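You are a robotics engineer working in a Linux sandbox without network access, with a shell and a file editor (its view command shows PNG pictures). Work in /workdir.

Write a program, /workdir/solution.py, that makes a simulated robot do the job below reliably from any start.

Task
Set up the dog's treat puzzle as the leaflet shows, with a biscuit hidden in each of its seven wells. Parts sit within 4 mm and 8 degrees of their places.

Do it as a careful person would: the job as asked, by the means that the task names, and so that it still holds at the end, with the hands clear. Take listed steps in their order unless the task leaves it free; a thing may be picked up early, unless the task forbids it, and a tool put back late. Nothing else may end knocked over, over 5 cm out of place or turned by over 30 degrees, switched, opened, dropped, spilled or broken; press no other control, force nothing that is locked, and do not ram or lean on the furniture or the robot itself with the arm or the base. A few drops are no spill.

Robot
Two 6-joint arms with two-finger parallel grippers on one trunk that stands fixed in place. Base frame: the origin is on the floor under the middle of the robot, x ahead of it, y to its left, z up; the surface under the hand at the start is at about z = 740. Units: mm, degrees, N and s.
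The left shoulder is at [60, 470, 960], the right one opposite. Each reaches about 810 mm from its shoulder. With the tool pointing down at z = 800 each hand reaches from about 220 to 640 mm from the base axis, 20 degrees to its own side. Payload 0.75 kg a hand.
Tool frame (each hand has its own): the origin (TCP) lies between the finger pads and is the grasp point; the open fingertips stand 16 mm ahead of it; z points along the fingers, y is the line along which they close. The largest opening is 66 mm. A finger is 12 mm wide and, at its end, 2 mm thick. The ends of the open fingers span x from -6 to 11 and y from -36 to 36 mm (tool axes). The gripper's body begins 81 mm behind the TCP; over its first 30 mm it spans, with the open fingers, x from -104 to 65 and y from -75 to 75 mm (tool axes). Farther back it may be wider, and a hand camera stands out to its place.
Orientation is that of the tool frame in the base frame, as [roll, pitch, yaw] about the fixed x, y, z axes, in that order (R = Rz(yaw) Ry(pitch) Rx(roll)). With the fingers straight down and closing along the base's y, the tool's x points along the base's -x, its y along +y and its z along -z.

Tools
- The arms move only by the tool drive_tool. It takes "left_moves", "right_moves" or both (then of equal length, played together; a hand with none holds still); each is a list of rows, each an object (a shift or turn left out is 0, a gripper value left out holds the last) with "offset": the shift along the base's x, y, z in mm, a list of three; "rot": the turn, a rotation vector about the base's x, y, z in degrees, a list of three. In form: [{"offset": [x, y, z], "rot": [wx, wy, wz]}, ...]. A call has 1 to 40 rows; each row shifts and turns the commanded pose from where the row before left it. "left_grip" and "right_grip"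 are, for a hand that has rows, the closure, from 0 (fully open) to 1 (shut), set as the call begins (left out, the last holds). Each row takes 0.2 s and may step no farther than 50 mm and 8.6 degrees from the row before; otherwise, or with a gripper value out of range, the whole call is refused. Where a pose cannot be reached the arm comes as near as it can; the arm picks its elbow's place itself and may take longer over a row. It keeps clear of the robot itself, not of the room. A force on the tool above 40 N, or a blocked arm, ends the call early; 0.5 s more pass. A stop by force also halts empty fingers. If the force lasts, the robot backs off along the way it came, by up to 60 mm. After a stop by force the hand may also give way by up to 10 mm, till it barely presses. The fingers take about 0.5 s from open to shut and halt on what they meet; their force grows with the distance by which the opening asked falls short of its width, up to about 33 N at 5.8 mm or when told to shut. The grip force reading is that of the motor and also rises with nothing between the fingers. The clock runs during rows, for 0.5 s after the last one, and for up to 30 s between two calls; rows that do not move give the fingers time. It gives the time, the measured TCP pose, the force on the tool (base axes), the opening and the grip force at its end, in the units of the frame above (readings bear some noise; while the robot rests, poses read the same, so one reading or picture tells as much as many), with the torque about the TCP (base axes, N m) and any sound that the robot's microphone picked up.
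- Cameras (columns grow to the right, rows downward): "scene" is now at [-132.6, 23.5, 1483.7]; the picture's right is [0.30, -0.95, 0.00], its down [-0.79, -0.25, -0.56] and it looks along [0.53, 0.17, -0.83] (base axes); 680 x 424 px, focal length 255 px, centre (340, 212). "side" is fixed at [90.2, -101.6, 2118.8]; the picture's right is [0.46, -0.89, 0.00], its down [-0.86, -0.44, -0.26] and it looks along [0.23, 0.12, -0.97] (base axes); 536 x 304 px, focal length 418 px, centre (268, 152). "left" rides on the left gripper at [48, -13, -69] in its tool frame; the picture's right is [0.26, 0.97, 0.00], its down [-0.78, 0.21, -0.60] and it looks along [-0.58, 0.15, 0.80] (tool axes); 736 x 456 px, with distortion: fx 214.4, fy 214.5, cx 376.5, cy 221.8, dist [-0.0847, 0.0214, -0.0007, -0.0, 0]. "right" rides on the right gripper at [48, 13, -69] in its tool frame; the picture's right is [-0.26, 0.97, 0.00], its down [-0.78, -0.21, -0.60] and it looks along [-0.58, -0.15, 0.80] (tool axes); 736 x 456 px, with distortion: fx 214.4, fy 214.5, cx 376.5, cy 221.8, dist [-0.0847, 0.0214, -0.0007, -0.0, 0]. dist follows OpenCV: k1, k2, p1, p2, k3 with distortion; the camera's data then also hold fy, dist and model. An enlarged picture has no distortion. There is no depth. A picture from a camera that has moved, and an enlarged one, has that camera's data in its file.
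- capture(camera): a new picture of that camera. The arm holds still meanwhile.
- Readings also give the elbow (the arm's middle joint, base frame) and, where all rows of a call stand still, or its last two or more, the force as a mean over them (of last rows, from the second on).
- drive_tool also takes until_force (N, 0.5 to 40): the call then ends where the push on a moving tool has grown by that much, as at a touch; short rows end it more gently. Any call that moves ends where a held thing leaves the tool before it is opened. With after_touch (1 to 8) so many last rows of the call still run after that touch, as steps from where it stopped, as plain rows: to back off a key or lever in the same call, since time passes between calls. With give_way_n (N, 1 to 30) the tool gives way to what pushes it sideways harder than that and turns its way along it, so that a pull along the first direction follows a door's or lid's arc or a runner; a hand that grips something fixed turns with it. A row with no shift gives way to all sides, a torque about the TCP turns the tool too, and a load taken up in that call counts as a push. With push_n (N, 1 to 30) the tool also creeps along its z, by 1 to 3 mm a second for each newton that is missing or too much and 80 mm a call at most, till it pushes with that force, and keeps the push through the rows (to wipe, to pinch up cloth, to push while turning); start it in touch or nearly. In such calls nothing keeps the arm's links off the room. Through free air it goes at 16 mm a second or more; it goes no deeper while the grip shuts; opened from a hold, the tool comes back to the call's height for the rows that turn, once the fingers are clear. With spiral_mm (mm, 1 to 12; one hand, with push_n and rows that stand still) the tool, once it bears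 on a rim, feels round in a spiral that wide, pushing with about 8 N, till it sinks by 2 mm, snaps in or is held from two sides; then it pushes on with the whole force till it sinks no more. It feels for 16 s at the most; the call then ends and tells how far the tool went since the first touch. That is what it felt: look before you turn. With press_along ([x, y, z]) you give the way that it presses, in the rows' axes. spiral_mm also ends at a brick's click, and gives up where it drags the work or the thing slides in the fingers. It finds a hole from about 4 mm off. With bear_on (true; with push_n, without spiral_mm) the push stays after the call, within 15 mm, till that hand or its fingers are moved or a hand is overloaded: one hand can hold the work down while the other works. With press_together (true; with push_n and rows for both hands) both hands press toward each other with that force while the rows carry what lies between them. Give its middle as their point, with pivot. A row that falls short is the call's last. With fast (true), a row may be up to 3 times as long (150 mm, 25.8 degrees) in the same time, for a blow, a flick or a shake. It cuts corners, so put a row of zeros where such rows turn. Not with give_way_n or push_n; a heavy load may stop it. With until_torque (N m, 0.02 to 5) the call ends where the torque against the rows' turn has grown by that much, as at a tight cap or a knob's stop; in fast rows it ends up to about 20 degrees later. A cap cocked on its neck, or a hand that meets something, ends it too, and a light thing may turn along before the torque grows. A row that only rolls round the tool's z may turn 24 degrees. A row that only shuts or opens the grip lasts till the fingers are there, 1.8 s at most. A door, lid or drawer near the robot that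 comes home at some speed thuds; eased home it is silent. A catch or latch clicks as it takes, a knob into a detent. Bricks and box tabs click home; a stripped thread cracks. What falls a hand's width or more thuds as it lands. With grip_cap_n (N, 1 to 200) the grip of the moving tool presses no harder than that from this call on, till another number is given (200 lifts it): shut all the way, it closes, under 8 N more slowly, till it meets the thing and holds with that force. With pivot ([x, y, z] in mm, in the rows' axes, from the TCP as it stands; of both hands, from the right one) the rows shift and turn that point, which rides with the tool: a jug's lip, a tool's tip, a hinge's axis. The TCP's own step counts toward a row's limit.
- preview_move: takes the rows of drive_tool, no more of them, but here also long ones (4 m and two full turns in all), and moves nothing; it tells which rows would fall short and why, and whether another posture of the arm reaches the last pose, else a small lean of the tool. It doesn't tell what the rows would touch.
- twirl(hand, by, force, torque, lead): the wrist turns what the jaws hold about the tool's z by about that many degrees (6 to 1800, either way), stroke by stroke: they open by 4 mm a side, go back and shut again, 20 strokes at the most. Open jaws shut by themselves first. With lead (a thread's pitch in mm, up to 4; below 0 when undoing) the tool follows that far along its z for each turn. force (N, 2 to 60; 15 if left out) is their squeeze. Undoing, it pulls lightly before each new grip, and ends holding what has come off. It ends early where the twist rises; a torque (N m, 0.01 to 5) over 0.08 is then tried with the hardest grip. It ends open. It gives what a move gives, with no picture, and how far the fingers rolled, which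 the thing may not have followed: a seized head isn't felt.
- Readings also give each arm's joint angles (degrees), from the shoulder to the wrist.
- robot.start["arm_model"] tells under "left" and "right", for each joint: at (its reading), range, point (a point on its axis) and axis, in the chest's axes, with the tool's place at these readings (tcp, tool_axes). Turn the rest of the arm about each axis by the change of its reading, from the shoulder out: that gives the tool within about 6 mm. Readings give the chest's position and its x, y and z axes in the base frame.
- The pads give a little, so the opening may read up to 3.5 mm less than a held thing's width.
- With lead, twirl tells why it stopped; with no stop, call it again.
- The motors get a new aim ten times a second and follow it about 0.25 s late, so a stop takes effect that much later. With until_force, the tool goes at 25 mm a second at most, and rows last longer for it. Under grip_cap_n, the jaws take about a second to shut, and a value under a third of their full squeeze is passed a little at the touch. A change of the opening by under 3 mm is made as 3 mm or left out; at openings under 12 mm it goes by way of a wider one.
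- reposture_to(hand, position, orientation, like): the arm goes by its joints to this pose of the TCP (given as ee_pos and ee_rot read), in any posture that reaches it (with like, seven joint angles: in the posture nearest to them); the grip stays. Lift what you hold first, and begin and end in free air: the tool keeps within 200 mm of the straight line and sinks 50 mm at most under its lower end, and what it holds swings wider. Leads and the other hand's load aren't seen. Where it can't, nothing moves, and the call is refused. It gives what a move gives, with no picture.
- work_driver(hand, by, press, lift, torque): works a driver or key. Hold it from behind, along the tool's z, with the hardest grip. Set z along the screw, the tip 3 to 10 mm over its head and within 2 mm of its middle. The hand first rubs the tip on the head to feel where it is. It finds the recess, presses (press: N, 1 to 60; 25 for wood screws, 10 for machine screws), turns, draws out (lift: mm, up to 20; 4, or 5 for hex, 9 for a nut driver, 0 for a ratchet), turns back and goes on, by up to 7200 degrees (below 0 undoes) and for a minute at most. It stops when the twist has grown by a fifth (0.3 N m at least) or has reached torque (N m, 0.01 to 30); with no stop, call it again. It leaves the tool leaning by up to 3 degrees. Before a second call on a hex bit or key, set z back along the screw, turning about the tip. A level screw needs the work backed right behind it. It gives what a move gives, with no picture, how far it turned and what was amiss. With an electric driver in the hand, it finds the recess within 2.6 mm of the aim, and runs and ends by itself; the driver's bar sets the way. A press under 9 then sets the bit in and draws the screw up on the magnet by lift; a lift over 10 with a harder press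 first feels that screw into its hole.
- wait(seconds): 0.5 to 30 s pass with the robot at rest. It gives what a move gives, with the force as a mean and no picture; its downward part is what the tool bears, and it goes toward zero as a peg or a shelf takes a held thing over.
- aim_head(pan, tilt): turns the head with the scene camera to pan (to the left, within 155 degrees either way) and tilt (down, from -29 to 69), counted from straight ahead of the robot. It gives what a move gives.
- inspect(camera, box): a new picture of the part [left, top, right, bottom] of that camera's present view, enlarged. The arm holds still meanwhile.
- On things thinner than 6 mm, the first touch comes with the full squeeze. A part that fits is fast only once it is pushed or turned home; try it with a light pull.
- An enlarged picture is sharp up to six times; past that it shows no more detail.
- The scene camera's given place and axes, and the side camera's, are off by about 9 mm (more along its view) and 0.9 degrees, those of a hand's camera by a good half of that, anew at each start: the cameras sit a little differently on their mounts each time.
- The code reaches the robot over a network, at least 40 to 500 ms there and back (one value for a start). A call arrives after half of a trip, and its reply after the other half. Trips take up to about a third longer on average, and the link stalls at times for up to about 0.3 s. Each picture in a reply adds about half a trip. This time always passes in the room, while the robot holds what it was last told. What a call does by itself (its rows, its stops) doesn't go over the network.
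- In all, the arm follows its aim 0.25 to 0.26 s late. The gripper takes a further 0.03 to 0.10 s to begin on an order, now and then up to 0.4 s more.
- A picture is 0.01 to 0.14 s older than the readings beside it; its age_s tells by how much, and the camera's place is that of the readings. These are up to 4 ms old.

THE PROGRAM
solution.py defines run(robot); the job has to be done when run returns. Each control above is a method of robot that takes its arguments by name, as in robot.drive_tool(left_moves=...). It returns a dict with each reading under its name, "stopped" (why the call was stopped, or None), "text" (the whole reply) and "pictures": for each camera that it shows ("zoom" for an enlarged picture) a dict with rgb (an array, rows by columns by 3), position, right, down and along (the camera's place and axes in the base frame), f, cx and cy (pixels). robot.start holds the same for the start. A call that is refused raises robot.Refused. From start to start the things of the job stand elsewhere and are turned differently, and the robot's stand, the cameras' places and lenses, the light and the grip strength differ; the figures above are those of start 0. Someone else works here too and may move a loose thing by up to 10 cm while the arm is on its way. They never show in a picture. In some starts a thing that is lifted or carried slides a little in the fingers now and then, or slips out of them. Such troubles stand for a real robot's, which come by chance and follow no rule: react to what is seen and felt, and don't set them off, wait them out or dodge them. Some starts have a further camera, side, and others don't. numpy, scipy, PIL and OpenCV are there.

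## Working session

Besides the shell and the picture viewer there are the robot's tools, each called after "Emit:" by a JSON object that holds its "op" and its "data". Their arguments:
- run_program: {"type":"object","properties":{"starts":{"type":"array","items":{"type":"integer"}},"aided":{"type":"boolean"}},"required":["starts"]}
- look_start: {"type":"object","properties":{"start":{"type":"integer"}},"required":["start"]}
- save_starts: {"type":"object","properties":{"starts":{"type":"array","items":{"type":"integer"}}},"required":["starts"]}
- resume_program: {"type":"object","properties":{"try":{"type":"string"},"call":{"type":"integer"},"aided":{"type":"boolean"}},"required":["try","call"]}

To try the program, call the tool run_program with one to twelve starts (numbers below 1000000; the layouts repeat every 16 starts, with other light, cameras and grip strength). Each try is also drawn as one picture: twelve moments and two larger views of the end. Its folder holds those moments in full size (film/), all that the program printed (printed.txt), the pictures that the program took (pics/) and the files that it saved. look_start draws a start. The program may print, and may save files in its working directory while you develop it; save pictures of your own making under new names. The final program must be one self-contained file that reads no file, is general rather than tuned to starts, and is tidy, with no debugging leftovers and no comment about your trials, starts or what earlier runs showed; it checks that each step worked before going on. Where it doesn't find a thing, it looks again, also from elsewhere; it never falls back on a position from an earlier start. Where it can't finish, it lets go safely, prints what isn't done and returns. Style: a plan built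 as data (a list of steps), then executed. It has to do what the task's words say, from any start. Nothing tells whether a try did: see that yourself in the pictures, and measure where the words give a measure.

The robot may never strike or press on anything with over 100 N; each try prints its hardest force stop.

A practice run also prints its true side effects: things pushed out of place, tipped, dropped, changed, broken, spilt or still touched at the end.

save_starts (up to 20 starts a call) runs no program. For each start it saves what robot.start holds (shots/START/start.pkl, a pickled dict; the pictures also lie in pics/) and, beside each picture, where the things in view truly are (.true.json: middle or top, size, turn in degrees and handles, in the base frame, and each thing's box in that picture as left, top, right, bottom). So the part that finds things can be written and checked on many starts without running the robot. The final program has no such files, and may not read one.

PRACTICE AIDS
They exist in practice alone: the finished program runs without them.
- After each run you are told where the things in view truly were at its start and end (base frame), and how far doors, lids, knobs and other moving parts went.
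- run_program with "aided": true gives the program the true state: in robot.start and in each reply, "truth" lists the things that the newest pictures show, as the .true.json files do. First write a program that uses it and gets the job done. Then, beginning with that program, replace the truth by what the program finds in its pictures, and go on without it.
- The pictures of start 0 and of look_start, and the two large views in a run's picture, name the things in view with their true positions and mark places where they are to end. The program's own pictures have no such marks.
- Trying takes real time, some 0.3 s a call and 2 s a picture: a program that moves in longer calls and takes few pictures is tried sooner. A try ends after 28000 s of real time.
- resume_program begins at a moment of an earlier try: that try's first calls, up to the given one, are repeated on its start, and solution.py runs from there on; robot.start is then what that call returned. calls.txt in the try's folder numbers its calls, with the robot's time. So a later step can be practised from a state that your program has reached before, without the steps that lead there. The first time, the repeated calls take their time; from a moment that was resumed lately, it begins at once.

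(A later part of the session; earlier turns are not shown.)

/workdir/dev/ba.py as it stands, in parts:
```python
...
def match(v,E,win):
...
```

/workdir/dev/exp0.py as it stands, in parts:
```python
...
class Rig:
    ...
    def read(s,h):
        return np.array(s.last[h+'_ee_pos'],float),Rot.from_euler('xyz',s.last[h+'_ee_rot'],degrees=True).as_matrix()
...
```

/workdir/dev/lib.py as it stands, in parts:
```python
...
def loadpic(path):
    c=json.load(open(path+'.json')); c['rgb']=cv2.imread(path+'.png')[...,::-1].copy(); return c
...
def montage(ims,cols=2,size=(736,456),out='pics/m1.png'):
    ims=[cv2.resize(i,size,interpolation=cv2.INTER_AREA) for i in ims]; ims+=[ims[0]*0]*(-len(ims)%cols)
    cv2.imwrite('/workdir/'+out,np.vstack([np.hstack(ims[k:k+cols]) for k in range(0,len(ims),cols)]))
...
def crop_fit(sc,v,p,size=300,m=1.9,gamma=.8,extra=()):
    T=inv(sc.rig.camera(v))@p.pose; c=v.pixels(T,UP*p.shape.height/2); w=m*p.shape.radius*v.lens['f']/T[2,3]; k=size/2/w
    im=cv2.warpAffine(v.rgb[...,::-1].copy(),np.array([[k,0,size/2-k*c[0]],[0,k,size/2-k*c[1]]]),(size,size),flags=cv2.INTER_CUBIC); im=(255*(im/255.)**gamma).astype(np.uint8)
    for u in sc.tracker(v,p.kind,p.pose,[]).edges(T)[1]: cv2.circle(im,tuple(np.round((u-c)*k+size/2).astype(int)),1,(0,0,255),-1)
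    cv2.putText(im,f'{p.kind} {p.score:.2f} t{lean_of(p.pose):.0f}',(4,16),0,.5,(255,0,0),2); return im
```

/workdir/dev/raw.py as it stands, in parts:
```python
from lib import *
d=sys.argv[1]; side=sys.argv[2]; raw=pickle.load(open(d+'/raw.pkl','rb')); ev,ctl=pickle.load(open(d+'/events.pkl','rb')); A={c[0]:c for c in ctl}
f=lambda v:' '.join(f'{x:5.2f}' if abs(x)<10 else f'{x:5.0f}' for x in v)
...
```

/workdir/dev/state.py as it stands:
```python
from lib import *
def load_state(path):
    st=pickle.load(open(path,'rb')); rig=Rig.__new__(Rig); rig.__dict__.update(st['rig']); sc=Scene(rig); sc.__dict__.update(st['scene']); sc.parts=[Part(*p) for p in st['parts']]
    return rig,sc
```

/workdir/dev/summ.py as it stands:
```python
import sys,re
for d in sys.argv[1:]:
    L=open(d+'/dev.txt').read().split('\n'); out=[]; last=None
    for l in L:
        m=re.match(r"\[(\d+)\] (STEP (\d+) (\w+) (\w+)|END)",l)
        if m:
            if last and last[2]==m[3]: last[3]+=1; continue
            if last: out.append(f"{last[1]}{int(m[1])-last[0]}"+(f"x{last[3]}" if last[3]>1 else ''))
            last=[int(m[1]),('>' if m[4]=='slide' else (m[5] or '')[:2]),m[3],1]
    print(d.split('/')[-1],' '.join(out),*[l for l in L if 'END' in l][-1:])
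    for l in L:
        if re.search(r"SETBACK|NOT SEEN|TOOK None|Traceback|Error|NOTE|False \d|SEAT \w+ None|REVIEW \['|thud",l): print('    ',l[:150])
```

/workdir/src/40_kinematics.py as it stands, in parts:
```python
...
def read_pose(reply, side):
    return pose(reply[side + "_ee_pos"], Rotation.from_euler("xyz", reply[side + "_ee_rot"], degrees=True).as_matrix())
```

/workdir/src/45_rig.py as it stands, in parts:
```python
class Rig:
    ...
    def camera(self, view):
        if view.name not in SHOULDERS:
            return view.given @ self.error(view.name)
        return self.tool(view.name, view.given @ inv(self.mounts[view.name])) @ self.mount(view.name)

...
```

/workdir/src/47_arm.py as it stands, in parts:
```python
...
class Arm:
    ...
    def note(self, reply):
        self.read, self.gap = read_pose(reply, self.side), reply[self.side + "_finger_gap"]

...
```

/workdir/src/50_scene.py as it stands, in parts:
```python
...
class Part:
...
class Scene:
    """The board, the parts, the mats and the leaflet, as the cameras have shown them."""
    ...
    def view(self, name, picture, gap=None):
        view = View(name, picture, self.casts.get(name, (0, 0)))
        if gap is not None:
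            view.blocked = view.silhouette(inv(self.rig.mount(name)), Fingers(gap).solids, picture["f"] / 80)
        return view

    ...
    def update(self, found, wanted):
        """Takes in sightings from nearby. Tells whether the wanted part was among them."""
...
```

Emit:
{"op": "run_program", "data": {"starts": [0,1,2,3,4,5,6,7], "aided": true}}

```text
start 0: the program ran to its end; ended at 921 s after 391 calls; force stops 0; side effects: none; picture: runs/013_start0/film.png
truly, at the start (base frame, mm): dog puzzle board middle [458.0, -20.0, 759.0], turned -89.0 degrees; round dog biscuit middle [302.0, -101.0, 747.0], turned 102.0 degrees; round dog biscuit middle [527.0, -290.0, 754.0], turned -160.0 degrees; round dog biscuit middle [297.0, -40.0, 747.0], turned -101.0 degrees; round dog biscuit middle [456.0, -317.0, 754.0], turned -144.0 degrees; round dog biscuit middle [402.0, -280.0, 754.0], turned 90.0 degrees; round dog biscuit middle [337.0, -145.0, 747.0], turned -177.0 degrees; round dog biscuit middle [418.0, -236.0, 754.0], turned 137.0 degrees; blue sliding cover middle [296.0, 189.0, 759.0], turned 117.0 degrees; red sliding cover middle [586.0, 297.0, 759.0], turned -25.0 degrees; yellow sliding cover middle [298.0, 96.0, 753.0], turned 115.0 degrees; bone stop block middle [440.0, 300.0, 761.0], turned -91.0 degrees; green hiding cup middle [597.0, 100.0, 762.0], turned -91.0 degrees; orange hiding cup middle [360.0, 445.0, 762.0], turned -4.0 degrees; orange hiding cup middle [601.0, -141.0, 762.0], turned -91.0 degrees; green hiding cup middle [280.0, -264.0, 762.0], turned 30.0 degrees
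truly, at the end (base frame, mm): dog puzzle board middle [458.0, -21.0, 759.0], turned -89.0 degrees; round dog biscuit middle [413.0, 59.0, 757.0], turned 163.0 degrees; round dog biscuit middle [502.0, 10.0, 757.0], turned -99.0 degrees; round dog biscuit middle [502.0, 76.0, 757.0], turned -72.0 degrees; round dog biscuit middle [503.0, -54.0, 757.0], turned -123.0 degrees; round dog biscuit middle [415.0, -49.0, 757.0], turned 69.0 degrees; round dog biscuit middle [505.0, -116.0, 757.0], turned -177.0 degrees; blue sliding cover middle [413.0, 61.0, 781.0], turned 91.0 degrees; red sliding cover middle [414.0, 8.0, 781.0], turned -89.0 degrees; yellow sliding cover middle [416.0, -45.0, 781.0], turned 91.0 degrees; bone stop block middle [416.0, -103.0, 782.0], turned 91.0 degrees; green hiding cup middle [503.0, 76.0, 790.0], turned -95.0 degrees; orange hiding cup middle [504.0, -53.0, 790.0], turned -75.0 degrees; orange hiding cup middle [503.0, 11.0, 790.0], turned -68.0 degrees; green hiding cup middle [504.0, -116.0, 790.0], turned -48.0 degrees; biscuit mat middle [440.0, -280.0, 743.0], turned -90.0 degrees
Setback: a yellow part is not in its place
Setback: a yellow part is not in its place

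start 1: the program ran to its end; ended at 1284 s after 500 calls; force stops 0; side effects: none; picture: runs/013_start1/film.png
truly, at the start (base frame, mm): dog puzzle board middle [440.0, -57.0, 759.0], turned -89.0 degrees; round dog biscuit middle [458.0, -371.0, 754.0], turned -20.0 degrees; round dog biscuit middle [299.0, -487.0, 747.0], turned -125.0 degrees; round dog biscuit middle [507.0, -354.0, 754.0], turned -65.0 degrees; round dog biscuit middle [308.0, -174.0, 747.0], turned 131.0 degrees; round dog biscuit middle [402.0, -330.0, 754.0], turned 90.0 degrees; round dog biscuit middle [548.0, -520.0, 747.0], turned 123.0 degrees; round dog biscuit middle [293.0, -399.0, 747.0], turned 166.0 degrees; blue sliding cover middle [289.0, 274.0, 758.0], turned 89.0 degrees; red sliding cover middle [658.0, 337.0, 753.0], turned -134.0 degrees; yellow sliding cover middle [415.0, 144.0, 760.0], turned 136.0 degrees; bone stop block middle [502.0, 234.0, 761.0], turned -112.0 degrees; green hiding cup middle [699.0, 220.0, 762.0], turned -46.0 degrees; orange hiding cup middle [282.0, 59.0, 762.0], turned -97.0 degrees; orange hiding cup middle [375.0, -238.0, 769.0], turned -119.0 degrees; green hiding cup middle [631.0, -422.0, 762.0], turned -127.0 degrees
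truly, at the end (base frame, mm): dog puzzle board middle [440.0, -57.0, 759.0], turned -89.0 degrees; round dog biscuit middle [395.0, 21.0, 757.0], turned -59.0 degrees; round dog biscuit middle [486.0, -88.0, 757.0], turned -83.0 degrees; round dog biscuit middle [396.0, -86.0, 757.0], turned 94.0 degrees; round dog biscuit middle [484.0, -24.0, 757.0], turned 52.0 degrees; round dog biscuit middle [487.0, -152.0, 757.0], turned -143.0 degrees; blue sliding cover middle [394.0, 23.0, 781.0], turned 92.0 degrees; red sliding cover middle [396.0, -30.0, 781.0], turned 92.0 degrees; yellow sliding cover middle [398.0, -84.0, 781.0], turned 91.0 degrees; bone stop block middle [398.0, -140.0, 782.0], turned 91.0 degrees; green hiding cup middle [488.0, -153.0, 790.0], turned -126.0 degrees; orange hiding cup middle [485.0, -25.0, 790.0], turned -118.0 degrees; orange hiding cup middle [486.0, -89.0, 790.0], turned -118.0 degrees; green hiding cup middle [483.0, 40.0, 790.0], turned -66.0 degrees; biscuit mat middle [440.0, -330.0, 743.0], turned -90.0 degrees
Setback: a yellow part is not in its place

start 2: the program ran to its end; ended at 1641 s after 608 calls; force stops 0; side effects: none; picture: runs/013_start2/film.png
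truly, at the start (base frame, mm): dog puzzle board middle [444.0, 6.0, 759.0], turned -90.0 degrees; round dog biscuit middle [558.0, -169.0, 751.0], turned 157.0 degrees; round dog biscuit middle [473.0, -332.0, 754.0], turned -152.0 degrees; round dog biscuit middle [406.0, -470.0, 747.0], turned 121.0 degrees; round dog biscuit middle [527.0, -236.0, 754.0], turned 84.0 degrees; round dog biscuit middle [402.0, -280.0, 754.0], turned 90.0 degrees; round dog biscuit middle [290.0, -432.0, 747.0], turned -110.0 degrees; round dog biscuit middle [307.0, -80.0, 747.0], turned 148.0 degrees; blue sliding cover middle [304.0, 90.0, 753.0], turned 13.0 degrees; red sliding cover middle [530.0, 278.0, 760.0], turned 44.0 degrees; yellow sliding cover middle [344.0, 244.0, 760.0], turned -170.0 degrees; bone stop block middle [375.0, 369.0, 758.0], turned 66.0 degrees; green hiding cup middle [711.0, 240.0, 762.0], turned 35.0 degrees; orange hiding cup middle [560.0, 383.0, 762.0], turned 41.0 degrees; orange hiding cup middle [702.0, -342.0, 762.0], turned -113.0 degrees; green hiding cup middle [282.0, -177.0, 762.0], turned -68.0 degrees
truly, at the end (base frame, mm): dog puzzle board middle [439.0, -6.0, 759.0], turned -88.0 degrees; round dog biscuit middle [483.0, 27.0, 757.0], turned 157.0 degrees; round dog biscuit middle [488.0, -100.0, 757.0], turned -52.0 degrees; round dog biscuit middle [397.0, -35.0, 757.0], turned 168.0 degrees; round dog biscuit middle [395.0, 19.0, 757.0], turned 78.0 degrees; round dog biscuit middle [394.0, 75.0, 757.0], turned 171.0 degrees; round dog biscuit middle [486.0, -37.0, 757.0], turned 161.0 degrees; round dog biscuit middle [482.0, 93.0, 757.0], turned 174.0 degrees; blue sliding cover middle [394.0, 75.0, 781.0], turned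 -88.0 degrees; red sliding cover middle [395.0, 22.0, 781.0], turned 92.0 degrees; yellow sliding cover middle [404.0, -33.0, 789.0], turned 87.0 degrees; bone stop block middle [375.0, 369.0, 758.0], turned 66.0 degrees; green hiding cup middle [711.0, 240.0, 762.0], turned 35.0 degrees; orange hiding cup middle [560.0, 383.0, 762.0], turned 41.0 degrees; orange hiding cup middle [702.0, -342.0, 762.0], turned -113.0 degrees; green hiding cup middle [282.0, -177.0, 762.0], turned -68.0 degrees
Setback: a biscuit part is not where it was
Setback: a biscuit part is not where it was
Setback: a biscuit part is not where it was
Setback: a biscuit part is not where it was
Setback: a yellow part is not in its place
Setback: a yellow part is not in its place
Setback: a yellow part is not in its place
Setback: a yellow part is not in its place
Stopped: a yellow part was not found. Not done: put yellow to (80.3, -43.0); slide yellow to (25.2, -43.0); put bone to (80.3, -43.0); put green to (-96.0, 46.0); put orange to (-32.0, 46.0); put orange to (32.0, 46.0); put green to (96.0, 46.0)

start 3: the program ran to its end; ended at 1067 s after 418 calls; force stops 0; side effects: none; picture: runs/013_start3/film.png
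truly, at the start (base frame, mm): dog puzzle board middle [450.0, -10.0, 759.0], turned -90.0 degrees; round dog biscuit middle [340.0, -455.0, 747.0], turned 177.0 degrees; round dog biscuit middle [416.0, -213.0, 754.0], turned -107.0 degrees; round dog biscuit middle [269.0, -188.0, 747.0], turned 57.0 degrees; round dog biscuit middle [443.0, -391.0, 751.0], turned 70.0 degrees; round dog biscuit middle [402.0, -280.0, 754.0], turned 90.0 degrees; round dog biscuit middle [747.0, -461.0, 747.0], turned -108.0 degrees; round dog biscuit middle [526.0, -372.0, 754.0], turned 35.0 degrees; blue sliding cover middle [691.0, 418.0, 753.0], turned 65.0 degrees; red sliding cover middle [490.0, 162.0, 760.0], turned -93.0 degrees; yellow sliding cover middle [309.0, 94.0, 753.0], turned 135.0 degrees; bone stop block middle [682.0, 270.0, 754.0], turned -125.0 degrees; green hiding cup middle [445.0, 454.0, 762.0], turned 18.0 degrees; orange hiding cup middle [337.0, 175.0, 769.0], turned -177.0 degrees; orange hiding cup middle [472.0, -274.0, 769.0], turned -119.0 degrees; green hiding cup middle [618.0, -79.0, 762.0], turned -6.0 degrees
truly, at the end (base frame, mm): dog puzzle board middle [450.0, -10.0, 759.0], turned -90.0 degrees; round dog biscuit middle [496.0, -107.0, 757.0], turned -147.0 degrees; round dog biscuit middle [406.0, 71.0, 757.0], turned -28.0 degrees; round dog biscuit middle [497.0, -42.0, 757.0], turned 151.0 degrees; round dog biscuit middle [495.0, 87.0, 757.0], turned 150.0 degrees; round dog biscuit middle [495.0, 22.0, 757.0], turned -39.0 degrees; round dog biscuit middle [407.0, 17.0, 757.0], turned 66.0 degrees; blue sliding cover middle [406.0, 72.0, 781.0], turned 90.0 degrees; red sliding cover middle [406.0, 19.0, 781.0], turned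 -90.0 degrees; yellow sliding cover middle [407.0, -34.0, 781.0], turned 90.0 degrees; bone stop block middle [406.0, -91.0, 782.0], turned 90.0 degrees; green hiding cup middle [495.0, 87.0, 790.0], turned -24.0 degrees; orange hiding cup middle [496.0, 23.0, 790.0], turned 145.0 degrees; orange hiding cup middle [496.0, -42.0, 790.0], turned -98.0 degrees; green hiding cup middle [496.0, -106.0, 790.0], turned 27.0 degrees; biscuit mat middle [440.0, -280.0, 743.0], turned -90.0 degrees
Setback: a yellow part is not in its place
Setback: a yellow part is not in its place
Setback: a yellow part is not in its place

start 4: the program ran to its end; ended at 721 s after 324 calls; force stops 0; side effects: none; picture: runs/013_start4/film.png
truly, at the start (base frame, mm): dog puzzle board middle [561.0, -120.0, 759.0], turned -91.0 degrees; round dog biscuit middle [456.0, -577.0, 747.0], turned 113.0 degrees; round dog biscuit middle [631.0, -626.0, 747.0], turned -8.0 degrees; round dog biscuit middle [446.0, -357.0, 754.0], turned -34.0 degrees; round dog biscuit middle [408.0, -163.0, 747.0], turned -165.0 degrees; round dog biscuit middle [502.0, -380.0, 754.0], turned 90.0 degrees; round dog biscuit middle [648.0, -286.0, 754.0], turned 116.0 degrees; round dog biscuit middle [474.0, -488.0, 752.0], turned 84.0 degrees; blue sliding cover middle [725.0, 202.0, 753.0], turned 13.0 degrees; red sliding cover middle [587.0, 82.0, 760.0], turned -3.0 degrees; yellow sliding cover middle [421.0, 98.0, 760.0], turned 29.0 degrees; bone stop block middle [540.0, 195.0, 761.0], turned -90.0 degrees; green hiding cup middle [624.0, 310.0, 762.0], turned 159.0 degrees; orange hiding cup middle [479.0, 321.0, 762.0], turned 21.0 degrees; orange hiding cup middle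 [385.0, -350.0, 762.0], turned 89.0 degrees; green hiding cup middle [655.0, -458.0, 769.0], turned -61.0 degrees
truly, at the end (base frame, mm): dog puzzle board middle [561.0, -120.0, 759.0], turned -91.0 degrees; round dog biscuit middle [519.0, -146.0, 757.0], turned 139.0 degrees; round dog biscuit middle [520.0, -40.0, 757.0], turned 40.0 degrees; round dog biscuit middle [518.0, -94.0, 757.0], turned -37.0 degrees; round dog biscuit middle [506.0, -375.0, 754.0], turned 164.0 degrees; round dog biscuit middle [505.0, -376.0, 769.0], turned 97.0 degrees; round dog biscuit middle [607.0, -88.0, 757.0], turned 104.0 degrees; blue sliding cover middle [725.0, 202.0, 753.0], turned 13.0 degrees; red sliding cover middle [587.0, 82.0, 760.0], turned -3.0 degrees; yellow sliding cover middle [421.0, 98.0, 760.0], turned 29.0 degrees; bone stop block middle [540.0, 195.0, 761.0], turned -90.0 degrees; green hiding cup middle [624.0, 310.0, 762.0], turned 159.0 degrees; orange hiding cup middle [479.0, 321.0, 762.0], turned 21.0 degrees; orange hiding cup middle [385.0, -350.0, 762.0], turned 89.0 degrees; green hiding cup middle [659.0, -456.0, 769.0], turned -61.0 degrees; biscuit mat middle [544.0, -377.0, 743.0], turned -90.0 degrees
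Setback: a biscuit part is not where it was
Setback: a biscuit part is not where it was
Setback: a biscuit part is not where it was
Setback: a biscuit part is not where it was
Setback: a biscuit part is not where it was
Setback: a biscuit part is not where it was
Setback: a biscuit part is not where it was
Setback: a biscuit part is not where it was
Setback: a biscuit part is not where it was
Setback: a biscuit part is not where it was
Setback: a biscuit part is not where it was
Setback: a biscuit part is not where it was
Setback: a biscuit part is not where it was
Stopped: no way was found to put biscuit to (32.0, 46.0). Not done: put biscuit to (32.0, 46.0); put biscuit to (96.0, 46.0); put blue to (80.3, -43.0); slide blue to (-81.0, -43.0); put red to (80.3, -43.0); slide red to (-27.8, -43.0); put yellow to (80.3, -43.0); slide yellow to (25.2, -43.0); put bone to (80.3, -43.0); put green to (-96.0, 46.0); put orange to (-32.0, 46.0); put orange to (32.0, 46.0); put green to (96.0, 46.0)

start 5: the program ran to its end; ended at 1390 s after 652 calls; force stops 0; side effects: none; picture: runs/013_start5/film.png
truly, at the start (base frame, mm): dog puzzle board middle [500.0, 90.0, 759.0], turned -90.0 degrees; round dog biscuit middle [592.0, -189.0, 754.0], turned 67.0 degrees; round dog biscuit middle [394.0, -401.0, 747.0], turned 98.0 degrees; round dog biscuit middle [492.0, -126.0, 754.0], turned 92.0 degrees; round dog biscuit middle [401.0, -92.0, 754.0], turned -165.0 degrees; round dog biscuit middle [452.0, -180.0, 754.0], turned 90.0 degrees; round dog biscuit middle [570.0, -133.0, 754.0], turned 62.0 degrees; round dog biscuit middle [342.0, -21.0, 747.0], turned -18.0 degrees; blue sliding cover middle [668.0, 268.0, 753.0], turned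 98.0 degrees; red sliding cover middle [564.0, 295.0, 760.0], turned -28.0 degrees; yellow sliding cover middle [360.0, 58.0, 753.0], turned -27.0 degrees; bone stop block middle [583.0, 473.0, 758.0], turned 82.0 degrees; green hiding cup middle [389.0, 529.0, 762.0], turned -150.0 degrees; orange hiding cup middle [351.0, 172.0, 762.0], turned -58.0 degrees; orange hiding cup middle [478.0, -354.0, 762.0], turned -61.0 degrees; green hiding cup middle [719.0, -382.0, 762.0], turned -75.0 degrees
truly, at the end (base frame, mm): dog puzzle board middle [502.0, 89.0, 759.0], turned -89.0 degrees; round dog biscuit middle [549.0, -6.0, 757.0], turned 102.0 degrees; round dog biscuit middle [460.0, 61.0, 757.0], turned -165.0 degrees; round dog biscuit middle [547.0, 123.0, 757.0], turned 89.0 degrees; round dog biscuit middle [458.0, 115.0, 757.0], turned 166.0 degrees; round dog biscuit middle [549.0, 59.0, 757.0], turned 112.0 degrees; round dog biscuit middle [546.0, 185.0, 757.0], turned 11.0 degrees; blue sliding cover middle [459.0, 170.0, 781.0], turned 91.0 degrees; red sliding cover middle [460.0, 117.0, 781.0], turned -89.0 degrees; yellow sliding cover middle [461.0, 64.0, 781.0], turned -89.0 degrees; bone stop block middle [461.0, 9.0, 782.0], turned 92.0 degrees; green hiding cup middle [546.0, 186.0, 790.0], turned 169.0 degrees; orange hiding cup middle [548.0, 122.0, 790.0], turned -56.0 degrees; orange hiding cup middle [549.0, 59.0, 790.0], turned -9.0 degrees; green hiding cup middle [551.0, -6.0, 790.0], turned -44.0 degrees; cover mat middle [484.0, 356.0, 743.0], turned -89.0 degrees

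start 6: the program ran to its end; ended at 1606 s after 659 calls; force stops 0; side effects: none; picture: runs/013_start6/film.png
truly, at the start (base frame, mm): dog puzzle board middle [474.0, -19.0, 759.0], turned -86.0 degrees; round dog biscuit middle [329.0, -375.0, 754.0], turned 59.0 degrees; round dog biscuit middle [605.0, -497.0, 747.0], turned 166.0 degrees; round dog biscuit middle [336.0, -467.0, 747.0], turned -31.0 degrees; round dog biscuit middle [324.0, -82.0, 747.0], turned 8.0 degrees; round dog biscuit middle [402.0, -280.0, 754.0], turned 90.0 degrees; round dog biscuit middle [275.0, -392.0, 747.0], turned 76.0 degrees; round dog biscuit middle [534.0, -476.0, 747.0], turned 98.0 degrees; blue sliding cover middle [318.0, 432.0, 753.0], turned 76.0 degrees; red sliding cover middle [319.0, 73.0, 753.0], turned -9.0 degrees; yellow sliding cover middle [350.0, 174.0, 760.0], turned -67.0 degrees; bone stop block middle [542.0, 254.0, 761.0], turned 129.0 degrees; green hiding cup middle [682.0, 463.0, 762.0], turned 117.0 degrees; orange hiding cup middle [441.0, 209.0, 769.0], turned -115.0 degrees; orange hiding cup middle [332.0, -298.0, 769.0], turned -24.0 degrees; green hiding cup middle [461.0, -227.0, 769.0], turned 16.0 degrees
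truly, at the end (base frame, mm): dog puzzle board middle [468.0, -40.0, 759.0], turned -83.0 degrees; round dog biscuit middle [428.0, -73.0, 757.0], turned 36.0 degrees; round dog biscuit middle [414.0, 36.0, 757.0], turned -77.0 degrees; round dog biscuit middle [518.0, -67.0, 757.0], turned -74.0 degrees; round dog biscuit middle [501.0, 63.0, 757.0], turned 21.0 degrees; round dog biscuit middle [421.0, -19.0, 757.0], turned 95.0 degrees; round dog biscuit middle [525.0, -128.0, 757.0], turned -147.0 degrees; round dog biscuit middle [509.0, -2.0, 757.0], turned -165.0 degrees; blue sliding cover middle [415.0, 36.0, 781.0], turned 97.0 degrees; red sliding cover middle [422.0, -17.0, 781.0], turned -83.0 degrees; yellow sliding cover middle [427.0, -69.0, 781.0], turned -83.0 degrees; bone stop block middle [435.0, -126.0, 782.0], turned -83.0 degrees; green hiding cup middle [501.0, 62.0, 790.0], turned 66.0 degrees; orange hiding cup middle [460.0, 160.0, 769.0], turned 156.0 degrees; orange hiding cup middle [332.0, -298.0, 769.0], turned -24.0 degrees; green hiding cup middle [461.0, -227.0, 769.0], turned 16.0 degrees
Setback: a yellow part is not in its place
Setback: a yellow part is not in its place
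Setback: a yellow part is not in its place
Setback: a yellow part is not in its place
Setback: a yellow part is not in its place
Setback: a yellow part is not in its place
Setback: stopped in row 8 (left hand): the held thing left the tool; the commanded pose is now the measured one
Setback: a orange part is not where it was
Setback: a orange part is not where it was
Setback: a orange part is not where it was
Setback: a orange part is not where it was
Setback: a orange part is not where it was
Setback: a orange part is not where it was
Setback: a orange part is not where it was
Setback: a orange part is not where it was
Stopped: no way was found to put orange to (-32.0, 46.0). Not done: put orange to (-32.0, 46.0); put orange to (32.0, 46.0); put green to (96.0, 46.0)

start 7: the program ran to its end; ended at 1090 s after 391 calls; force stops 0; side effects: none; picture: runs/013_start7/film.png
truly, at the start (base frame, mm): dog puzzle board middle [439.0, -5.0, 759.0], turned -97.0 degrees; round dog biscuit middle [283.0, -202.0, 747.0], turned -122.0 degrees; round dog biscuit middle [289.0, -37.0, 747.0], turned 57.0 degrees; round dog biscuit middle [579.0, -186.0, 751.0], turned -159.0 degrees; round dog biscuit middle [562.0, -337.0, 754.0], turned 34.0 degrees; round dog biscuit middle [402.0, -280.0, 754.0], turned 90.0 degrees; round dog biscuit middle [296.0, -101.0, 747.0], turned -88.0 degrees; round dog biscuit middle [487.0, -507.0, 747.0], turned 160.0 degrees; blue sliding cover middle [440.0, 205.0, 760.0], turned -90.0 degrees; red sliding cover middle [380.0, 469.0, 753.0], turned 88.0 degrees; yellow sliding cover middle [522.0, 215.0, 760.0], turned 78.0 degrees; bone stop block middle [440.0, 295.0, 761.0], turned -90.0 degrees; green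 hiding cup middle [705.0, 231.0, 762.0], turned -3.0 degrees; orange hiding cup middle [597.0, 53.0, 762.0], turned -75.0 degrees; orange hiding cup middle [341.0, -431.0, 762.0], turned 58.0 degrees; green hiding cup middle [585.0, -83.0, 762.0], turned -9.0 degrees
truly, at the end (base frame, mm): dog puzzle board middle [439.0, -5.0, 759.0], turned -97.0 degrees; round dog biscuit middle [481.0, -43.0, 757.0], turned -109.0 degrees; round dog biscuit middle [497.0, 83.0, 757.0], turned 89.0 degrees; round dog biscuit middle [474.0, -106.0, 757.0], turned -131.0 degrees; round dog biscuit middle [487.0, 20.0, 757.0], turned 75.0 degrees; round dog biscuit middle [392.0, -28.0, 757.0], turned 60.0 degrees; round dog biscuit middle [405.0, 80.0, 757.0], turned -86.0 degrees; round dog biscuit middle [398.0, 27.0, 757.0], turned -176.0 degrees; blue sliding cover middle [407.0, 80.0, 781.0], turned -97.0 degrees; red sliding cover middle [398.0, 26.0, 781.0], turned 83.0 degrees; yellow sliding cover middle [392.0, -26.0, 781.0], turned 83.0 degrees; bone stop block middle [387.0, -79.0, 782.0], turned 83.0 degrees; green hiding cup middle [472.0, -106.0, 790.0], turned 29.0 degrees; orange hiding cup middle [481.0, -42.0, 790.0], turned -86.0 degrees; orange hiding cup middle [489.0, 20.0, 790.0], turned -178.0 degrees; green hiding cup middle [496.0, 85.0, 790.0], turned -17.0 degrees
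Setback: a yellow part is not in its place
```

```bash
cd /workdir
python3 dev/summ.py runs/013_start? | grep -v '^     ' | cut -c1-200; python3 dev/summ.py runs/013_start4 runs/013_start2 | grep '^     ' | head -24
```

```text
013_start0 bi16 bi15 bi17 bi14 bi14 bi17 bi19 bl30x2 >16 re16 >13 ye14 >19 ye2 >17 ye2 bo28x2 gr15 or17 or32x2 gr31x2 [391] END t 920 cpu 132 real 1141
013_start1 bi15 bi15 bi14 bi18 bi17 bi18 bi131x8 bl30x2 >18 re36x2 >14 ye16 >20 ye2 bo29x2 gr17 or14 or15 gr34x2 [500] END t 1283 cpu 144 real 1543
013_start2 bi19 bi30x2 bi17 bi87x6 bi70x5 bi36x2 bi21 bl16x2 >12 bl15 >17 re18x2 >20 ye15 >18 ye28 >17 ye27 >17 ye27x2 >17 ye37 [608] END t 1623 cpu 270 real 2040
013_start3 bi28x2 bi30x2 bi15 bi15 bi16 bi16 bi17 bl18 >17 re27 >15 ye15 >17 ye2 >23 ye2 >17 ye2 bo35x2 gr16 or14 or16 gr18 [418] END t 1066 cpu 146 real 1316
013_start4 bi17 bi72x5 bi18 bi48x5 bi20 bi122x10 [324] END t 721 cpu 169 real 912
013_start5 bi16 bi15 bi19x2 bi30x2 bi32x2 bi51x3 bi16 bl17 >14 re55x3 >12 ye167x8 >12 bo85x2 gr15 or16 or34x2 gr19 [652] END t 1389 cpu 200 real 1831
013_start6 bi16 bi72x4 bi15 bi14 bi17 bi15 bi18 bl30x2 >14 re14 >15 ye31x2 >17 ye14 >17 ye31x3 >17 ye25 >19 ye2 >18 ye2 >17 ye2 bo33x2 gr15 or132x10 [659] END t 1606 cpu 265 real 1905
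013_start7 bi17 bi14 bi33x2 bi16 bi16 bi15 bi18 bl18 >14 re14 >14 ye18x2 >19 ye2 bo30x2 gr15 or19 or18 gr54x3 [391] END t 1088 cpu 134 real 1346
     [63] SEAT biscuit None
     [77] SEAT biscuit None
     [95] FIT biscuit False 12
     [103] SETBACK a biscuit part is not where it was
     [116] TOOK None
     [138] TOOK None
     [140] SETBACK a biscuit part is not where it was
     [153] SETBACK a biscuit part is not where it was
     [168] TOOK None
     [204] SETBACK a biscuit part is not where it was
     [217] SETBACK a biscuit part is not where it was
     [230] SETBACK a biscuit part is not where it was
     [243] SETBACK a biscuit part is not where it was
     [256] SETBACK a biscuit part is not where it was
     [269] SETBACK a biscuit part is not where it was
     [282] SETBACK a biscuit part is not where it was
     [295] SETBACK a biscuit part is not where it was
     [308] SETBACK a biscuit part is not where it was
     [321] SETBACK a biscuit part is not where it was
     [107] SEAT biscuit None
     [121] SEAT biscuit None
     [140] FIT biscuit False 13
     [159] FIT biscuit False 2
     [167] SETBACK a biscuit part is not where it was
```

```bash
cd /workdir && sed -n '/^\[4[4-9]\] STEP/,/^\[104\]/p' runs/013_start4/dev.txt | grep -v ' board 0' | sed 's/ F \[.*//; s/biscuit/bis/g' | cut -c1-125 | head -78
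```

```text
[44] STEP 1 put bis to (-81.0, -43.0) t 126 cpu 23 real 170
[44] TAKE bis 0.75 at [496.5  85.9   0.1] lean 0.0 yaw -88.6 right tilt 15 cost 2.3 final True
[45]   follow right [ 635.  -623.8  811.4] -> [-1.5  1.1 -1.3  0.1  0.2  0.2] q [-15.  48.  63.   2.  53.  -6.]
[46]   found bis 0.66 at [503.7  78.1  -0.9] lean 0.0 yaw -88.6 true [504.7  78.8  -0.5] tilt 0
[47]   follow right [ 627.  -630.8  779.3] -> [-0.8 -1.9  3.4 -0.3 -0.1 -0.2] q [-15.  50.  66.  -2.  48.   7.]
[48]   track bis 0.80 at [504.1  78.4  -1.8] lean 0.3 yaw -88.6 true [504.7  78.8  -0.5] tilt 0
[49]   move right [ 1.2  1.3 -7.3  0.6  0.2  0.2] -> [-0.3  1.7 -1.  -0.4 -0.1 -0.1]
[50]   move right [  0.3  -1.6 -12.9   0.4   0.1   0.1] -> [-1.2  1.1 -2.8 -0.3  0.1 -0.1]
[51]   move right [ 1.2 -1.1  2.8  0.3 -0.1  0.1] -> [ 0.6  0.5 -0.9 -0.4 -0.3 -0.1]
[52]   gap 0 -> 25.2 force 4.0 moved [ 1.6 -0.3  2.4]
[52] TOOK ('right', 15, 340, 2.3, True)
[54]   follow right [524.2 -39.6 813.3] -> [ 0.  -0.2  1.2  0.3 -0.1  0.1] q [45. 56. 47. -4. 59. 18.]
[55]   track bis 0.80 at [-84.2 -40.2  50.7] lean 0.7 yaw -40.0 true [-83.3 -41.5  52.5] tilt 2
[56]   move right [ -1.5  -1.7 -18.5  -0.3  -0.2  -0. ] -> [-0.5  0.6 -2.1 -0.6  0.9  0.6]
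[57]   track bis 0.73 at [-82.3 -43.9  30.7] lean 3.1 yaw -39.4 true [-82.3 -43.4  32.5] tilt 1
[58]   move right [ 1.1 -0.7  1.7  1.3 -3.4 -0.6] -> [ 0.8  1.1  2.1 -1.   2.9  0.7]
[59]   move right [ -3.2  -3.4 -14.5   0.2  -2.1  -0.7] -> [ 2.7  0.5  3.2 -0.8  2.8  0.7]
[60]   track bis 0.68 at [-80.3 -42.2  23. ] lean 3.0 yaw -39.3 true [-79.3 -42.4  24.6] tilt 0
[60] FIT bis True 8
[61]   gap 33 -> 33.2 force 0.0 moved [-0.2 -0.4 -1.5]
[62]   follow right [523.4 -43.9 817.8] -> [-0.7 -0.3 -1.5 -0.1  0.2 -0.1] q [44. 57. 46. -4. 61. 17.]
[63]   track bis 0.61 at [-80.2 -42.2   9.5] lean 0.0 yaw -40.0 true [-79.3 -42.4   9.6] tilt 0
[63]   track bis 0.77 at [-80.9 -41.   10. ] lean 5.5 yaw -40.0 true [-79.3 -42.4   9.6] tilt 0
[63] SEAT bis None
[63] STEP 1 put bis to (-81.0, -43.0) t 170 cpu 29 real 221
[63] TAKE bis 0.84 at [  40.1 -149.2   -0.5] lean 5.7 yaw -88.7 right tilt 15 cost 2.4 final True
[64]   follow right [ 413.2 -163.1  810.7] -> [ 1.5 -0.4  1.6  0.1 -0.1 -0.2] q [ 42.  28. 100.  -1.  39.  23.]
[65]   found bis 0.79 at [  45.3 -152.7   -0. ] lean 0.0 yaw -88.7 true [  45.7 -152.2   -0.5] tilt 0
[66]   follow right [ 407.6 -167.7  780.2] -> [ 1.6  0.2  1.2 -0.1 -0.3 -0.2] q [ 38.  31. 104.  14.  32. -43.]
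[67]   track bis 0.89 at [  44.5 -152.    -0.7] lean 0.2 yaw -88.7 true [  45.7 -152.2   -0.5] tilt 0
[68]   move right [ -0.8   0.7 -18.8  -0.1   0.3   0.2] -> [-1.6  0.6 -0.9 -0.2 -0.2  0.2]
[69]   gap 0 -> 25.2 force 5.9 moved [ 0.1  0.1 -0.1]
[69] TOOK ('right', 15, 70, 2.6, True)
[70]   follow right [524.2 -39.8 813.3] -> [-0.9 -0.3 -5.5 -0.3  0.5 -0.1] q [45. 58. 46. -5. 60. 18.]
[71]   track bis 0.68 at [-85.3 -39.3  44.1] lean 1.8 yaw 49.9 true [-84.3 -41.5  46.5] tilt 2
[72]   move right [ -2.1  -2.4 -11.9  -1.1   0.5   0. ] -> [0.4 1.8 0.6 0.5 0.  1.1]
[73]   move right [ -2.9  -4.2 -13.6  -1.4   0.8  -1.1] -> [ 1.3  0.2  3.4  0.3 -0.1  1.1]
[74]   track bis 0.64 at [-80.2 -43.4  22.7] lean 1.5 yaw 51.1 true [-79.2 -44.4  25.6] tilt 0
[74] FIT bis True 5
[75]   gap 33 -> 33.2 force 0.0 moved [ 0.2 -0.  -0.1]
[76]   follow right [520.1 -44.7 819.3] -> [ 1.5  0.3  0.7  0.3  0.2 -0.1] q [44. 57. 44. -4. 64. 16.]
[77]   track bis 0.16 at [-81.4 -42.8   9.5] lean 0.1 yaw 50.0 true [-79.3 -42.4   9.6] tilt 0
[77]   track bis 0.67 at [-82.3 -38.8  16. ] lean 5.1 yaw 50.0 true [-79.3 -42.4   9.6] tilt 0
[77] SEAT bis None
[77] STEP 1 put bis to (-81.0, -43.0) t 204 cpu 35 real 262
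[77] TAKE bis 0.80 at [254.1 -49.1   6.9] lean 0.0 yaw -88.6 right tilt 15 cost 4.6 final True
[78]   follow right [ 505.9 -378.5  818.2] -> [ 0.9  1.8  2.   0.2 -0.3  0.1] q [ 15.  25. 106. -10.  35.  33.]
[79]   found bis 0.79 at [260.1 -56.1   8.7] lean 0.0 yaw -88.6 true [261.  -54.5   6.5] tilt 0
[80]   follow right [ 498.8 -384.6  788.9] -> [ 0.5 -0.5  0.9  0.  -0.4 -0.3] q [  8.  28. 108.  15.  31. -44.]
[81]   track bis 0.84 at [259.9 -56.1   8. ] lean 0.1 yaw -88.6 true [261.  -54.5   6.5] tilt 0
[82]   move right [ -0.5   0.7 -18.5   0.    0.5   0.3] -> [-1.2  0.1  0.2 -0.7 -0.   0.2]
[83]   gap 0 -> 25.2 force 5.5 moved [ 1.4  0.7 -0. ]
[83] TOOK ('right', 15, 40, 4.7, True)
[84]   follow right [524.2 -39.9 813.3] -> [ 0.1  1.4 -1.  -0.1  0.3  0.1] q [45. 57. 45. -4. 60. 18.]
[85]   track bis 0.65 at [-86.1 -40.1  49. ] lean 1.9 yaw 80.1 true [-86.3 -38.5  48.5] tilt 2
[86]   move right [ -2.4  -3.3 -16.3  -0.7  -2.   -0.1] -> [ 2.   2.   7.2  0.4  2.  -0. ]
[87]   move right [-2.  -2.  -7.2 -0.4 -2.   0. ] -> [2.1 1.8 7.1 0.4 2.1 0.2]
[88]   move right [-2.1 -1.8 -7.1 -0.4 -2.1 -0.2] -> [2.2 1.6 5.3 0.5 2.1 0.2]
[89]   move right [-2.2 -1.6 -5.3 -0.5 -2.1 -0.2] -> [2.6 2.  4.8 0.7 2.  0.1]
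[90]   move right [ -5.   -4.5 -17.5  -1.5  -1.1  -0.1] -> [ 5.1  3.4 12.6  1.2  1.4  0.3]
[91]   track bis 0.18 at [-80.8 -39.1  32.5] lean 2.1 yaw 80.3 true [-84.3 -38.5  39.5] tilt 1
[91]   track bis 0.54 at [-85.7 -35.6  36.1] lean 1.1 yaw 80.2 true [-84.3 -38.5  39.5] tilt 1
[92]   move right [-0.9 -0.8 -4.5 -0.3  0.3 -0. ] -> [ 1.1  0.8  4.4  0.1 -0.2 -0. ]
[93]   move right [-6.4 -2.9 -3.9 -0.4 -1.  -0.2] -> [ 2.6  0.8  4.  -0.7  1.8  0.4]
[94]   move right [ -4.3  -2.5 -12.8   0.1  -1.2  -0.4] -> [-0.6 -1.3  1.4 -0.9  2.3  0.3]
[95]   track bis 0.21 at [-79.  -45.1  24. ] lean 1.8 yaw 80.2 true [-79.2 -44.4  24.6] tilt 0
[95]   track bis 0.64 at [-80.6 -40.8  35.8] lean 1.9 yaw 80.3 true [-78.2 -45.4  39.5] tilt 0
[95] FIT bis False 12
[96]   follow right [ 499.  -383.7  775.2] -> [-4.9 -1.3 -7.3 -0.   0.8 -0.1] q [  8.  30. 109.  15.  29. -44.]
[97]   track bis 0.68 at [257.4 -56.4  20. ] lean 1.2 yaw -88.8 true [260.  -57.5  22.6] tilt 1
[98]   move right [ 4.9  1.3 -6.7  0.  -0.8  0.1] -> [ 1.3  0.5  3.6 -0.4 -1.1 -0.2]
[99]   move right [-1.3 -0.5 -9.1  0.4  1.1  0.2] -> [ 3.5  0.   8.4  1.9 -1.4 -0.4]
[100]   gap 33 -> 33.2 force 0.1 moved [-0.  -0.5  0.7]
[101]   follow right [ 502.5 -384.1  797.8] -> [-2.9 -1.8 -4.4 -0.4  0.9 -0.1] q [  8.  27. 108.  16.  31. -44.]
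[101] STEP 1 put bis to (-81.0, -43.0) t 264 cpu 41 real 343
[101] TAKE bis 0.79 at [255.6 -47.7  16.5] lean 4.1 yaw -89.2 right tilt 15 cost 4.8 final True
[102]   follow right [ 506.2 -381.1  827.8] -> [-4.1 -0.8 -2.9  0.1  0.5 -0.1] q [ 16.  23. 107. -15.  36.  58.]
[103]   found bis 0.95 at [ 235.4 -106.7    8.5] lean 5.9 yaw -88.6 true [ 235.9 -106.9    6.5] tilt 0
```

```bash
cd /workdir && cat > dev/show.py <<'E'
from state import *
import re
def pic_index(d):
    """call number -> picture file"""
    calls=[(int(l.split()[0]),l.split()[3]) for l in open(d+'/calls.txt') if re.match(r'\d+ ',l.strip())]
    return calls
def view_of(d,call,sc):
    ev=pickle.load(open(d+'/events.pkl','rb'))[0]; name=[e[1] for e in ev if e[0]==call][0]
    caps=[int(l.split()[0]) for l in open(d+'/calls.txt') if 'capture' in l or 'inspect' in l]
    return name,caps
if __name__=='__main__':
    d=sys.argv[1]; print(open(d+'/calls.txt').read()[:700]); print(sorted(os.listdir(d+'/pics'))[:60:2])
E
python3 dev/show.py runs/013_start4; grep -c . runs/013_start4/calls.txt; ls runs/013_start4/pics/*.png | wc -l; grep -c "capture\|inspect" runs/013_start4/calls.txt
```

```text
1 2.6 s reposture_to
2 4.5 s reposture_to
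3 5.8 s aim_head
4 6.0 s capture
5 6.7 s inspect
6 8.5 s aim_head
7 8.6 s capture
8 9.0 s inspect
9 12.2 s inspect
10 16.2 s inspect
11 24.8 s drive_tool
12 24.9 s capture
13 30.4 s drive_tool
14 30.6 s capture
15 38.9 s drive_tool
16 39.0 s capture
17 45.1 s drive_tool
18 45.2 s capture
19 53.3 s drive_tool
20 59.6 s drive_tool
21 59.8 s capture
22 65.3 s drive_tool
23 65.5 s capture
24 73.7 s drive_tool
25 73.8 s capture
26 79.7 s drive_tool
27 79.8 s capture
28 91.5 s drive_tool
29 93.3 s drive_tool
30 93.5 s capture
31 98.3 s drive_tool
32 98.4 s capture
33 100.4 s drive_tool
34 102.4 s drive_tool
35 104.9 s drive_tool
36 113.4 s drive_tool
37 11
['000_left.json', '000_right.json', '000_scene.json', '000_side.json', '005_scene.json', '006_zoom.json', '008_scene.json', '009_zoom.json', '010_zoom.json', '011_zoom.json', '015_left.json', '018_left.json', '021_left.json', '024_left.json', '029_right.json', '032_right.json', '035_right.json', '038_right.json', '042_right.json', '045_right.json', '052_right.json', '057_right.json', '060_right.json', '063_right.json', '065_right.json', '074_right.json', '076_right.json', '080_right.json', '083_right.json', '086_right.json']
324
149
145
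```

```bash
cd /workdir && cat > dev/show.py <<'E'
"""show.py run:call ... -> pics/m1.png, crops round the last tracked part of each call"""
from state import *
import re
from functools import lru_cache
@lru_cache(4)
def run_data(d):
    caps=[int(l.split()[0]) for l in open(d+'/calls.txt') if 'capture' in l or 'inspect' in l]
    pics=sorted((f for f in glob.glob(d+'/pics/*.png') if '/000_' not in f),key=lambda f:int(os.path.basename(f).split('_')[0]))
    return dict(zip(caps,pics)),pickle.load(open(d+'/events.pkl','rb'))[0],{r[0]:r[3] for r in pickle.load(open(d+'/raw.pkl','rb'))}
def view_at(d,call):
    pics,ev,raw=run_data(d); f=pics[call]; name=f[:-4].split('_')[-1].replace('zoom','scene')
    looks=pickle.load(open(d+'/looks.pkl','rb')) if os.path.exists(d+'/looks.pkl') else {}
    if call in looks: rig,sc=make_state(looks[call])
    else: rig,sc=load_state(d+'/state%d.pkl'%max([n for n in (int(g.split('state')[1][:-4]) for g in glob.glob(d+'/state*.pkl')) if n<=call] or [27]))
    r=raw[max(n for n in raw if n<call)]; v=sc.view(name,loadpic(f[:-4]),r[name+'_finger_gap'] if name!='scene' else None)
    if name!='scene': v.given=read_pose(r,name)@rig.mounts[name]
    return sc,v,[e for e in ev if e[0]==call]
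if __name__=='__main__':
    ims=[]
    for a in sys.argv[1:]:
        d,call,*k=a.split(':'); d='runs/'+d; sc,v,ev=view_at(d,int(call)); ev=[e for e in ev if e[2]!='board']
        if k==['w'] or not ev: ims.append(cv2.resize(v.rgb[...,::-1],(484,300))[:,92:392].copy()); continue
        e=ev[int(k[0]) if k else -1]; ims.append(crop_fit(sc,v,Part(e[2],sc.rig.camera(v)@e[3],e[4])))
    montage(ims,min(len(ims),4),(300,300))
E
cat > dev/state.py <<'E'
from lib import *
def make_state(st):
    rig=Rig.__new__(Rig); rig.__dict__.update(st['rig']); sc=Scene(rig); sc.__dict__.update(st['scene']); sc.parts=[Part(*p) for p in st['parts']]
    return rig,sc
def load_state(path): return make_state(pickle.load(open(path,'rb')))
E
sed -n '/STEP 12/,$p' runs/013_start2/dev.txt | grep -v ' board 0' | sed 's/ F \[.*//' | cut -c1-125 | head -44
```

```text
[420] STEP 12 slide yellow to (25.2, -43.0) t 1209 cpu 170 real 1449
[421]   follow left [ 260.  520. 1020.] -> [ 2.5  2.4  1.2  0.2 -0.4  0.1] q [ 16. -29. 125.  -3.  85.  14.]
[422]   follow right [402.  -71.9 821. ] -> [ 0.3 -0.3 -1.  -0.  -0.2  0.2] q [51. 43. 70. -3. 64. 51.]
[424]   move right [-0.3  0.4 -5.6 -0.   0.2 -0.3] -> [ 0.1 -0.1  0.3 -0.1 -0.1  0.2]
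[425]   move right [ -0.1   0.1 -17.3   0.1   0.1  -0.2] -> [-0.2  0.3 -0.3 -0.3  0.1  0.1]
[426]   move right [ 0.5 24.7  0.3  0.3 -0.1 -0.1] -> [-1.1 -4.1 -1.8  3.  -2.6  0. ]
[427]   track yellow 0.27 at [ 59.2 -42.2  27.3] lean 0.1 yaw 0.2 true [ 60.  -43.   27.5] tilt 0 yaw 1
[427]   track yellow 0.32 at [ 59.  -42.3  28.1] lean 0.8 yaw 0.1 true [ 60.  -43.   27.5] tilt 0 yaw 1
[427] SETBACK a yellow part is not in its place
[428]   follow right [401.1 -50.9 850. ] -> [-0.9  0.1 -2.5 -0.2  0.3 -0.2] q [52. 41. 67. -3. 65. 53.]
[429]   follow right [ 260. -520. 1020.] -> [-1.4 -0.4  1.5 -0.  -0.1  0.1] q [-13. -29. 125.  -3.  82. -13.]
[430] reposture [-0.2  0.3 -0.1  0.4  0.4 -0.2] time_s: 1248.9 | left_ee_pos: [254.8, 516.7, 1021.5] | left_ee_rot: [-177.3, 
[438] SURVEY 15 front 246.0 [('bon', 0.98), ('ora', 0.81), ('ora', 0.8), ('gre', 0.76), ('gre', 0.75), ('yel', 0.74)]
[438] STEP 11 put yellow to (80.3, -43.0) t 1254 cpu 179 real 1505
[438] TAKE yellow 0.74 at [ 57.6 -42.2  27. ] lean 8.1 yaw -0.9 right tilt 0 cost 0.0 final True
[439]   follow right [406.4 -50.9 836.4] -> [-1.9  0.   0.6 -0.   0.  -0.1] q [50. 50. 54.  4. 79. 10.]
[440]   found yellow 0.69 at [ 57.6 -45.   24.6] lean 0.0 yaw -89.9 true [ 59.  -44.   27.5] tilt 0 yaw 0
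[440]   track yellow 0.63 at [ 59.  -43.5  27.2] lean 0.0 yaw -0.1 true [ 59.  -44.   27.5] tilt 0 yaw 0
[440]   track yellow 0.92 at [ 58.6 -43.5  30.7] lean 1.8 yaw 0.0 true [ 59.  -44.   27.5] tilt 0 yaw 0
[440] SEAT yellow None
[441]   follow right [399.8 -52.5 821.8] -> [-0.1 -0.7  0.5 -0.3 -0.1  0.1] q [52. 44. 67. -3. 65.  2.]
[442]   track yellow 0.94 at [ 58.8 -43.5  30.1] lean 1.8 yaw -0.3 true [ 59.  -44.   27.5] tilt 0 yaw 0
[443]   move right [  0.7   1.  -24.1   0.4   0.3  -0.5] -> [-0.6 -0.6 -0.1 -0.5 -0.1 -0. ]
[444]   gap 0 -> 20.4 force 16.8 moved [-0.6  0.1 -1.7]
[444] TOOK ('right', 0, 140, 0.0, True)
[445]   follow right [404.1 -69.5 818. ] -> [ -4.3  -4.9 -19.9  -1.5   1.6  -0. ] q [51. 45. 72. -2. 62.  1.]
[446]   track yellow 0.49 at [ 78.  -42.7  29.6] lean 2.4 yaw -1.0 true [ 74.3 -42.3  29.5] tilt 1 yaw -1
[447]   move right [ 1.5 -5.2 12.6  2.9  0.4  1.5] -> [ 0.7  0.   1.9 -3.1 -0.4 -0.1]
[448]   move right [-0.7 -0.  -1.9  3.1  0.4  0.1] -> [-0.4 -0.1  1.2 -3.1 -0.3  0.1]
[449]   move right [ 0.4  0.1 -1.2  3.1  0.3 -0.1] -> [-0.   0.9  0.8 -3.  -0.5  0.2]
[450]   track yellow 0.49 at [ 81.2 -42.1  43. ] lean 3.1 yaw 0.4 true [ 79.3 -40.4  42.5] tilt 4 yaw 0
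[451]   move right [ 0.7 -1.1 -0.7  3.8 -0.3 -0.1] -> [ 0.3  0.3  0.6 -3.7  0.3  0.2]
[452]   move right [-0.3 -0.3 -0.6  3.7 -0.3 -0.2] -> [ 0.5  0.5  0.5 -3.7  0.3  0.2]
[453]   move right [ -3.7  -3.9 -16.    2.4   0.8  -0.2] -> [ 0.1  3.   3.6 -3.4 -0.1  0.3]
[454]   track yellow 0.59 at [ 82.6 -43.9  30.6] lean 4.5 yaw 0.1 true [ 80.3 -42.4  29.5] tilt 4 yaw 0
[455]   move right [ 1.7  1.9  8.4  0.7 -0.6  0. ] -> [ 0.1 -0.1  0.4 -0.1 -0.   0. ]
[456]   move right [ -2.6  -4.5 -12.7   3.4   1.5   0.2] -> [ 0.1  3.2  3.5 -4.  -0.8 -0.3]
[457]   track yellow 0.75 at [ 80.2 -43.1  30.6] lean 3.4 yaw -0.6 true [ 79.3 -42.4  29.5] tilt 4 yaw 0
[458]   move right [-0.5 -3.7 -4.2  2.2  2.6  0.7] -> [ 0.3  3.2  3.7 -2.4 -2.4 -0. ]
[459]   track yellow 0.88 at [ 80.4 -43.2  30.3] lean 3.6 yaw -0.2 true [ 80.3 -43.4  29.5] tilt 3 yaw 1
[460]   move right [-0.  -3.  -3.9  2.1  2.9  0.2] -> [-0.5  1.5  3.7 -2.3 -2.8 -0.1]
[461]   track yellow 0.87 at [ 81.7 -43.2  30.3] lean 3.9 yaw -0.3 true [ 81.3 -43.4  29.5] tilt 3 yaw 1
[462]   move right [ 0.2 -1.6 -3.8  2.   3.5  0.3] -> [ 0.   1.4  3.4 -1.9 -3.3  0.1]
[463]   track yellow 0.92 at [ 81.7 -43.2  29.7] lean 3.6 yaw -0.2 true [ 81.3 -43.4  28.5] tilt 2 yaw 1
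```

```bash
cd /workdir && python3 dev/show.py 013_start2:427:0 013_start2:440:1 013_start2:440:2 013_start2:446 013_start4:63:0 013_start4:63:1 013_start4:57 013_start4:77:1
```

```text
(no output)
```

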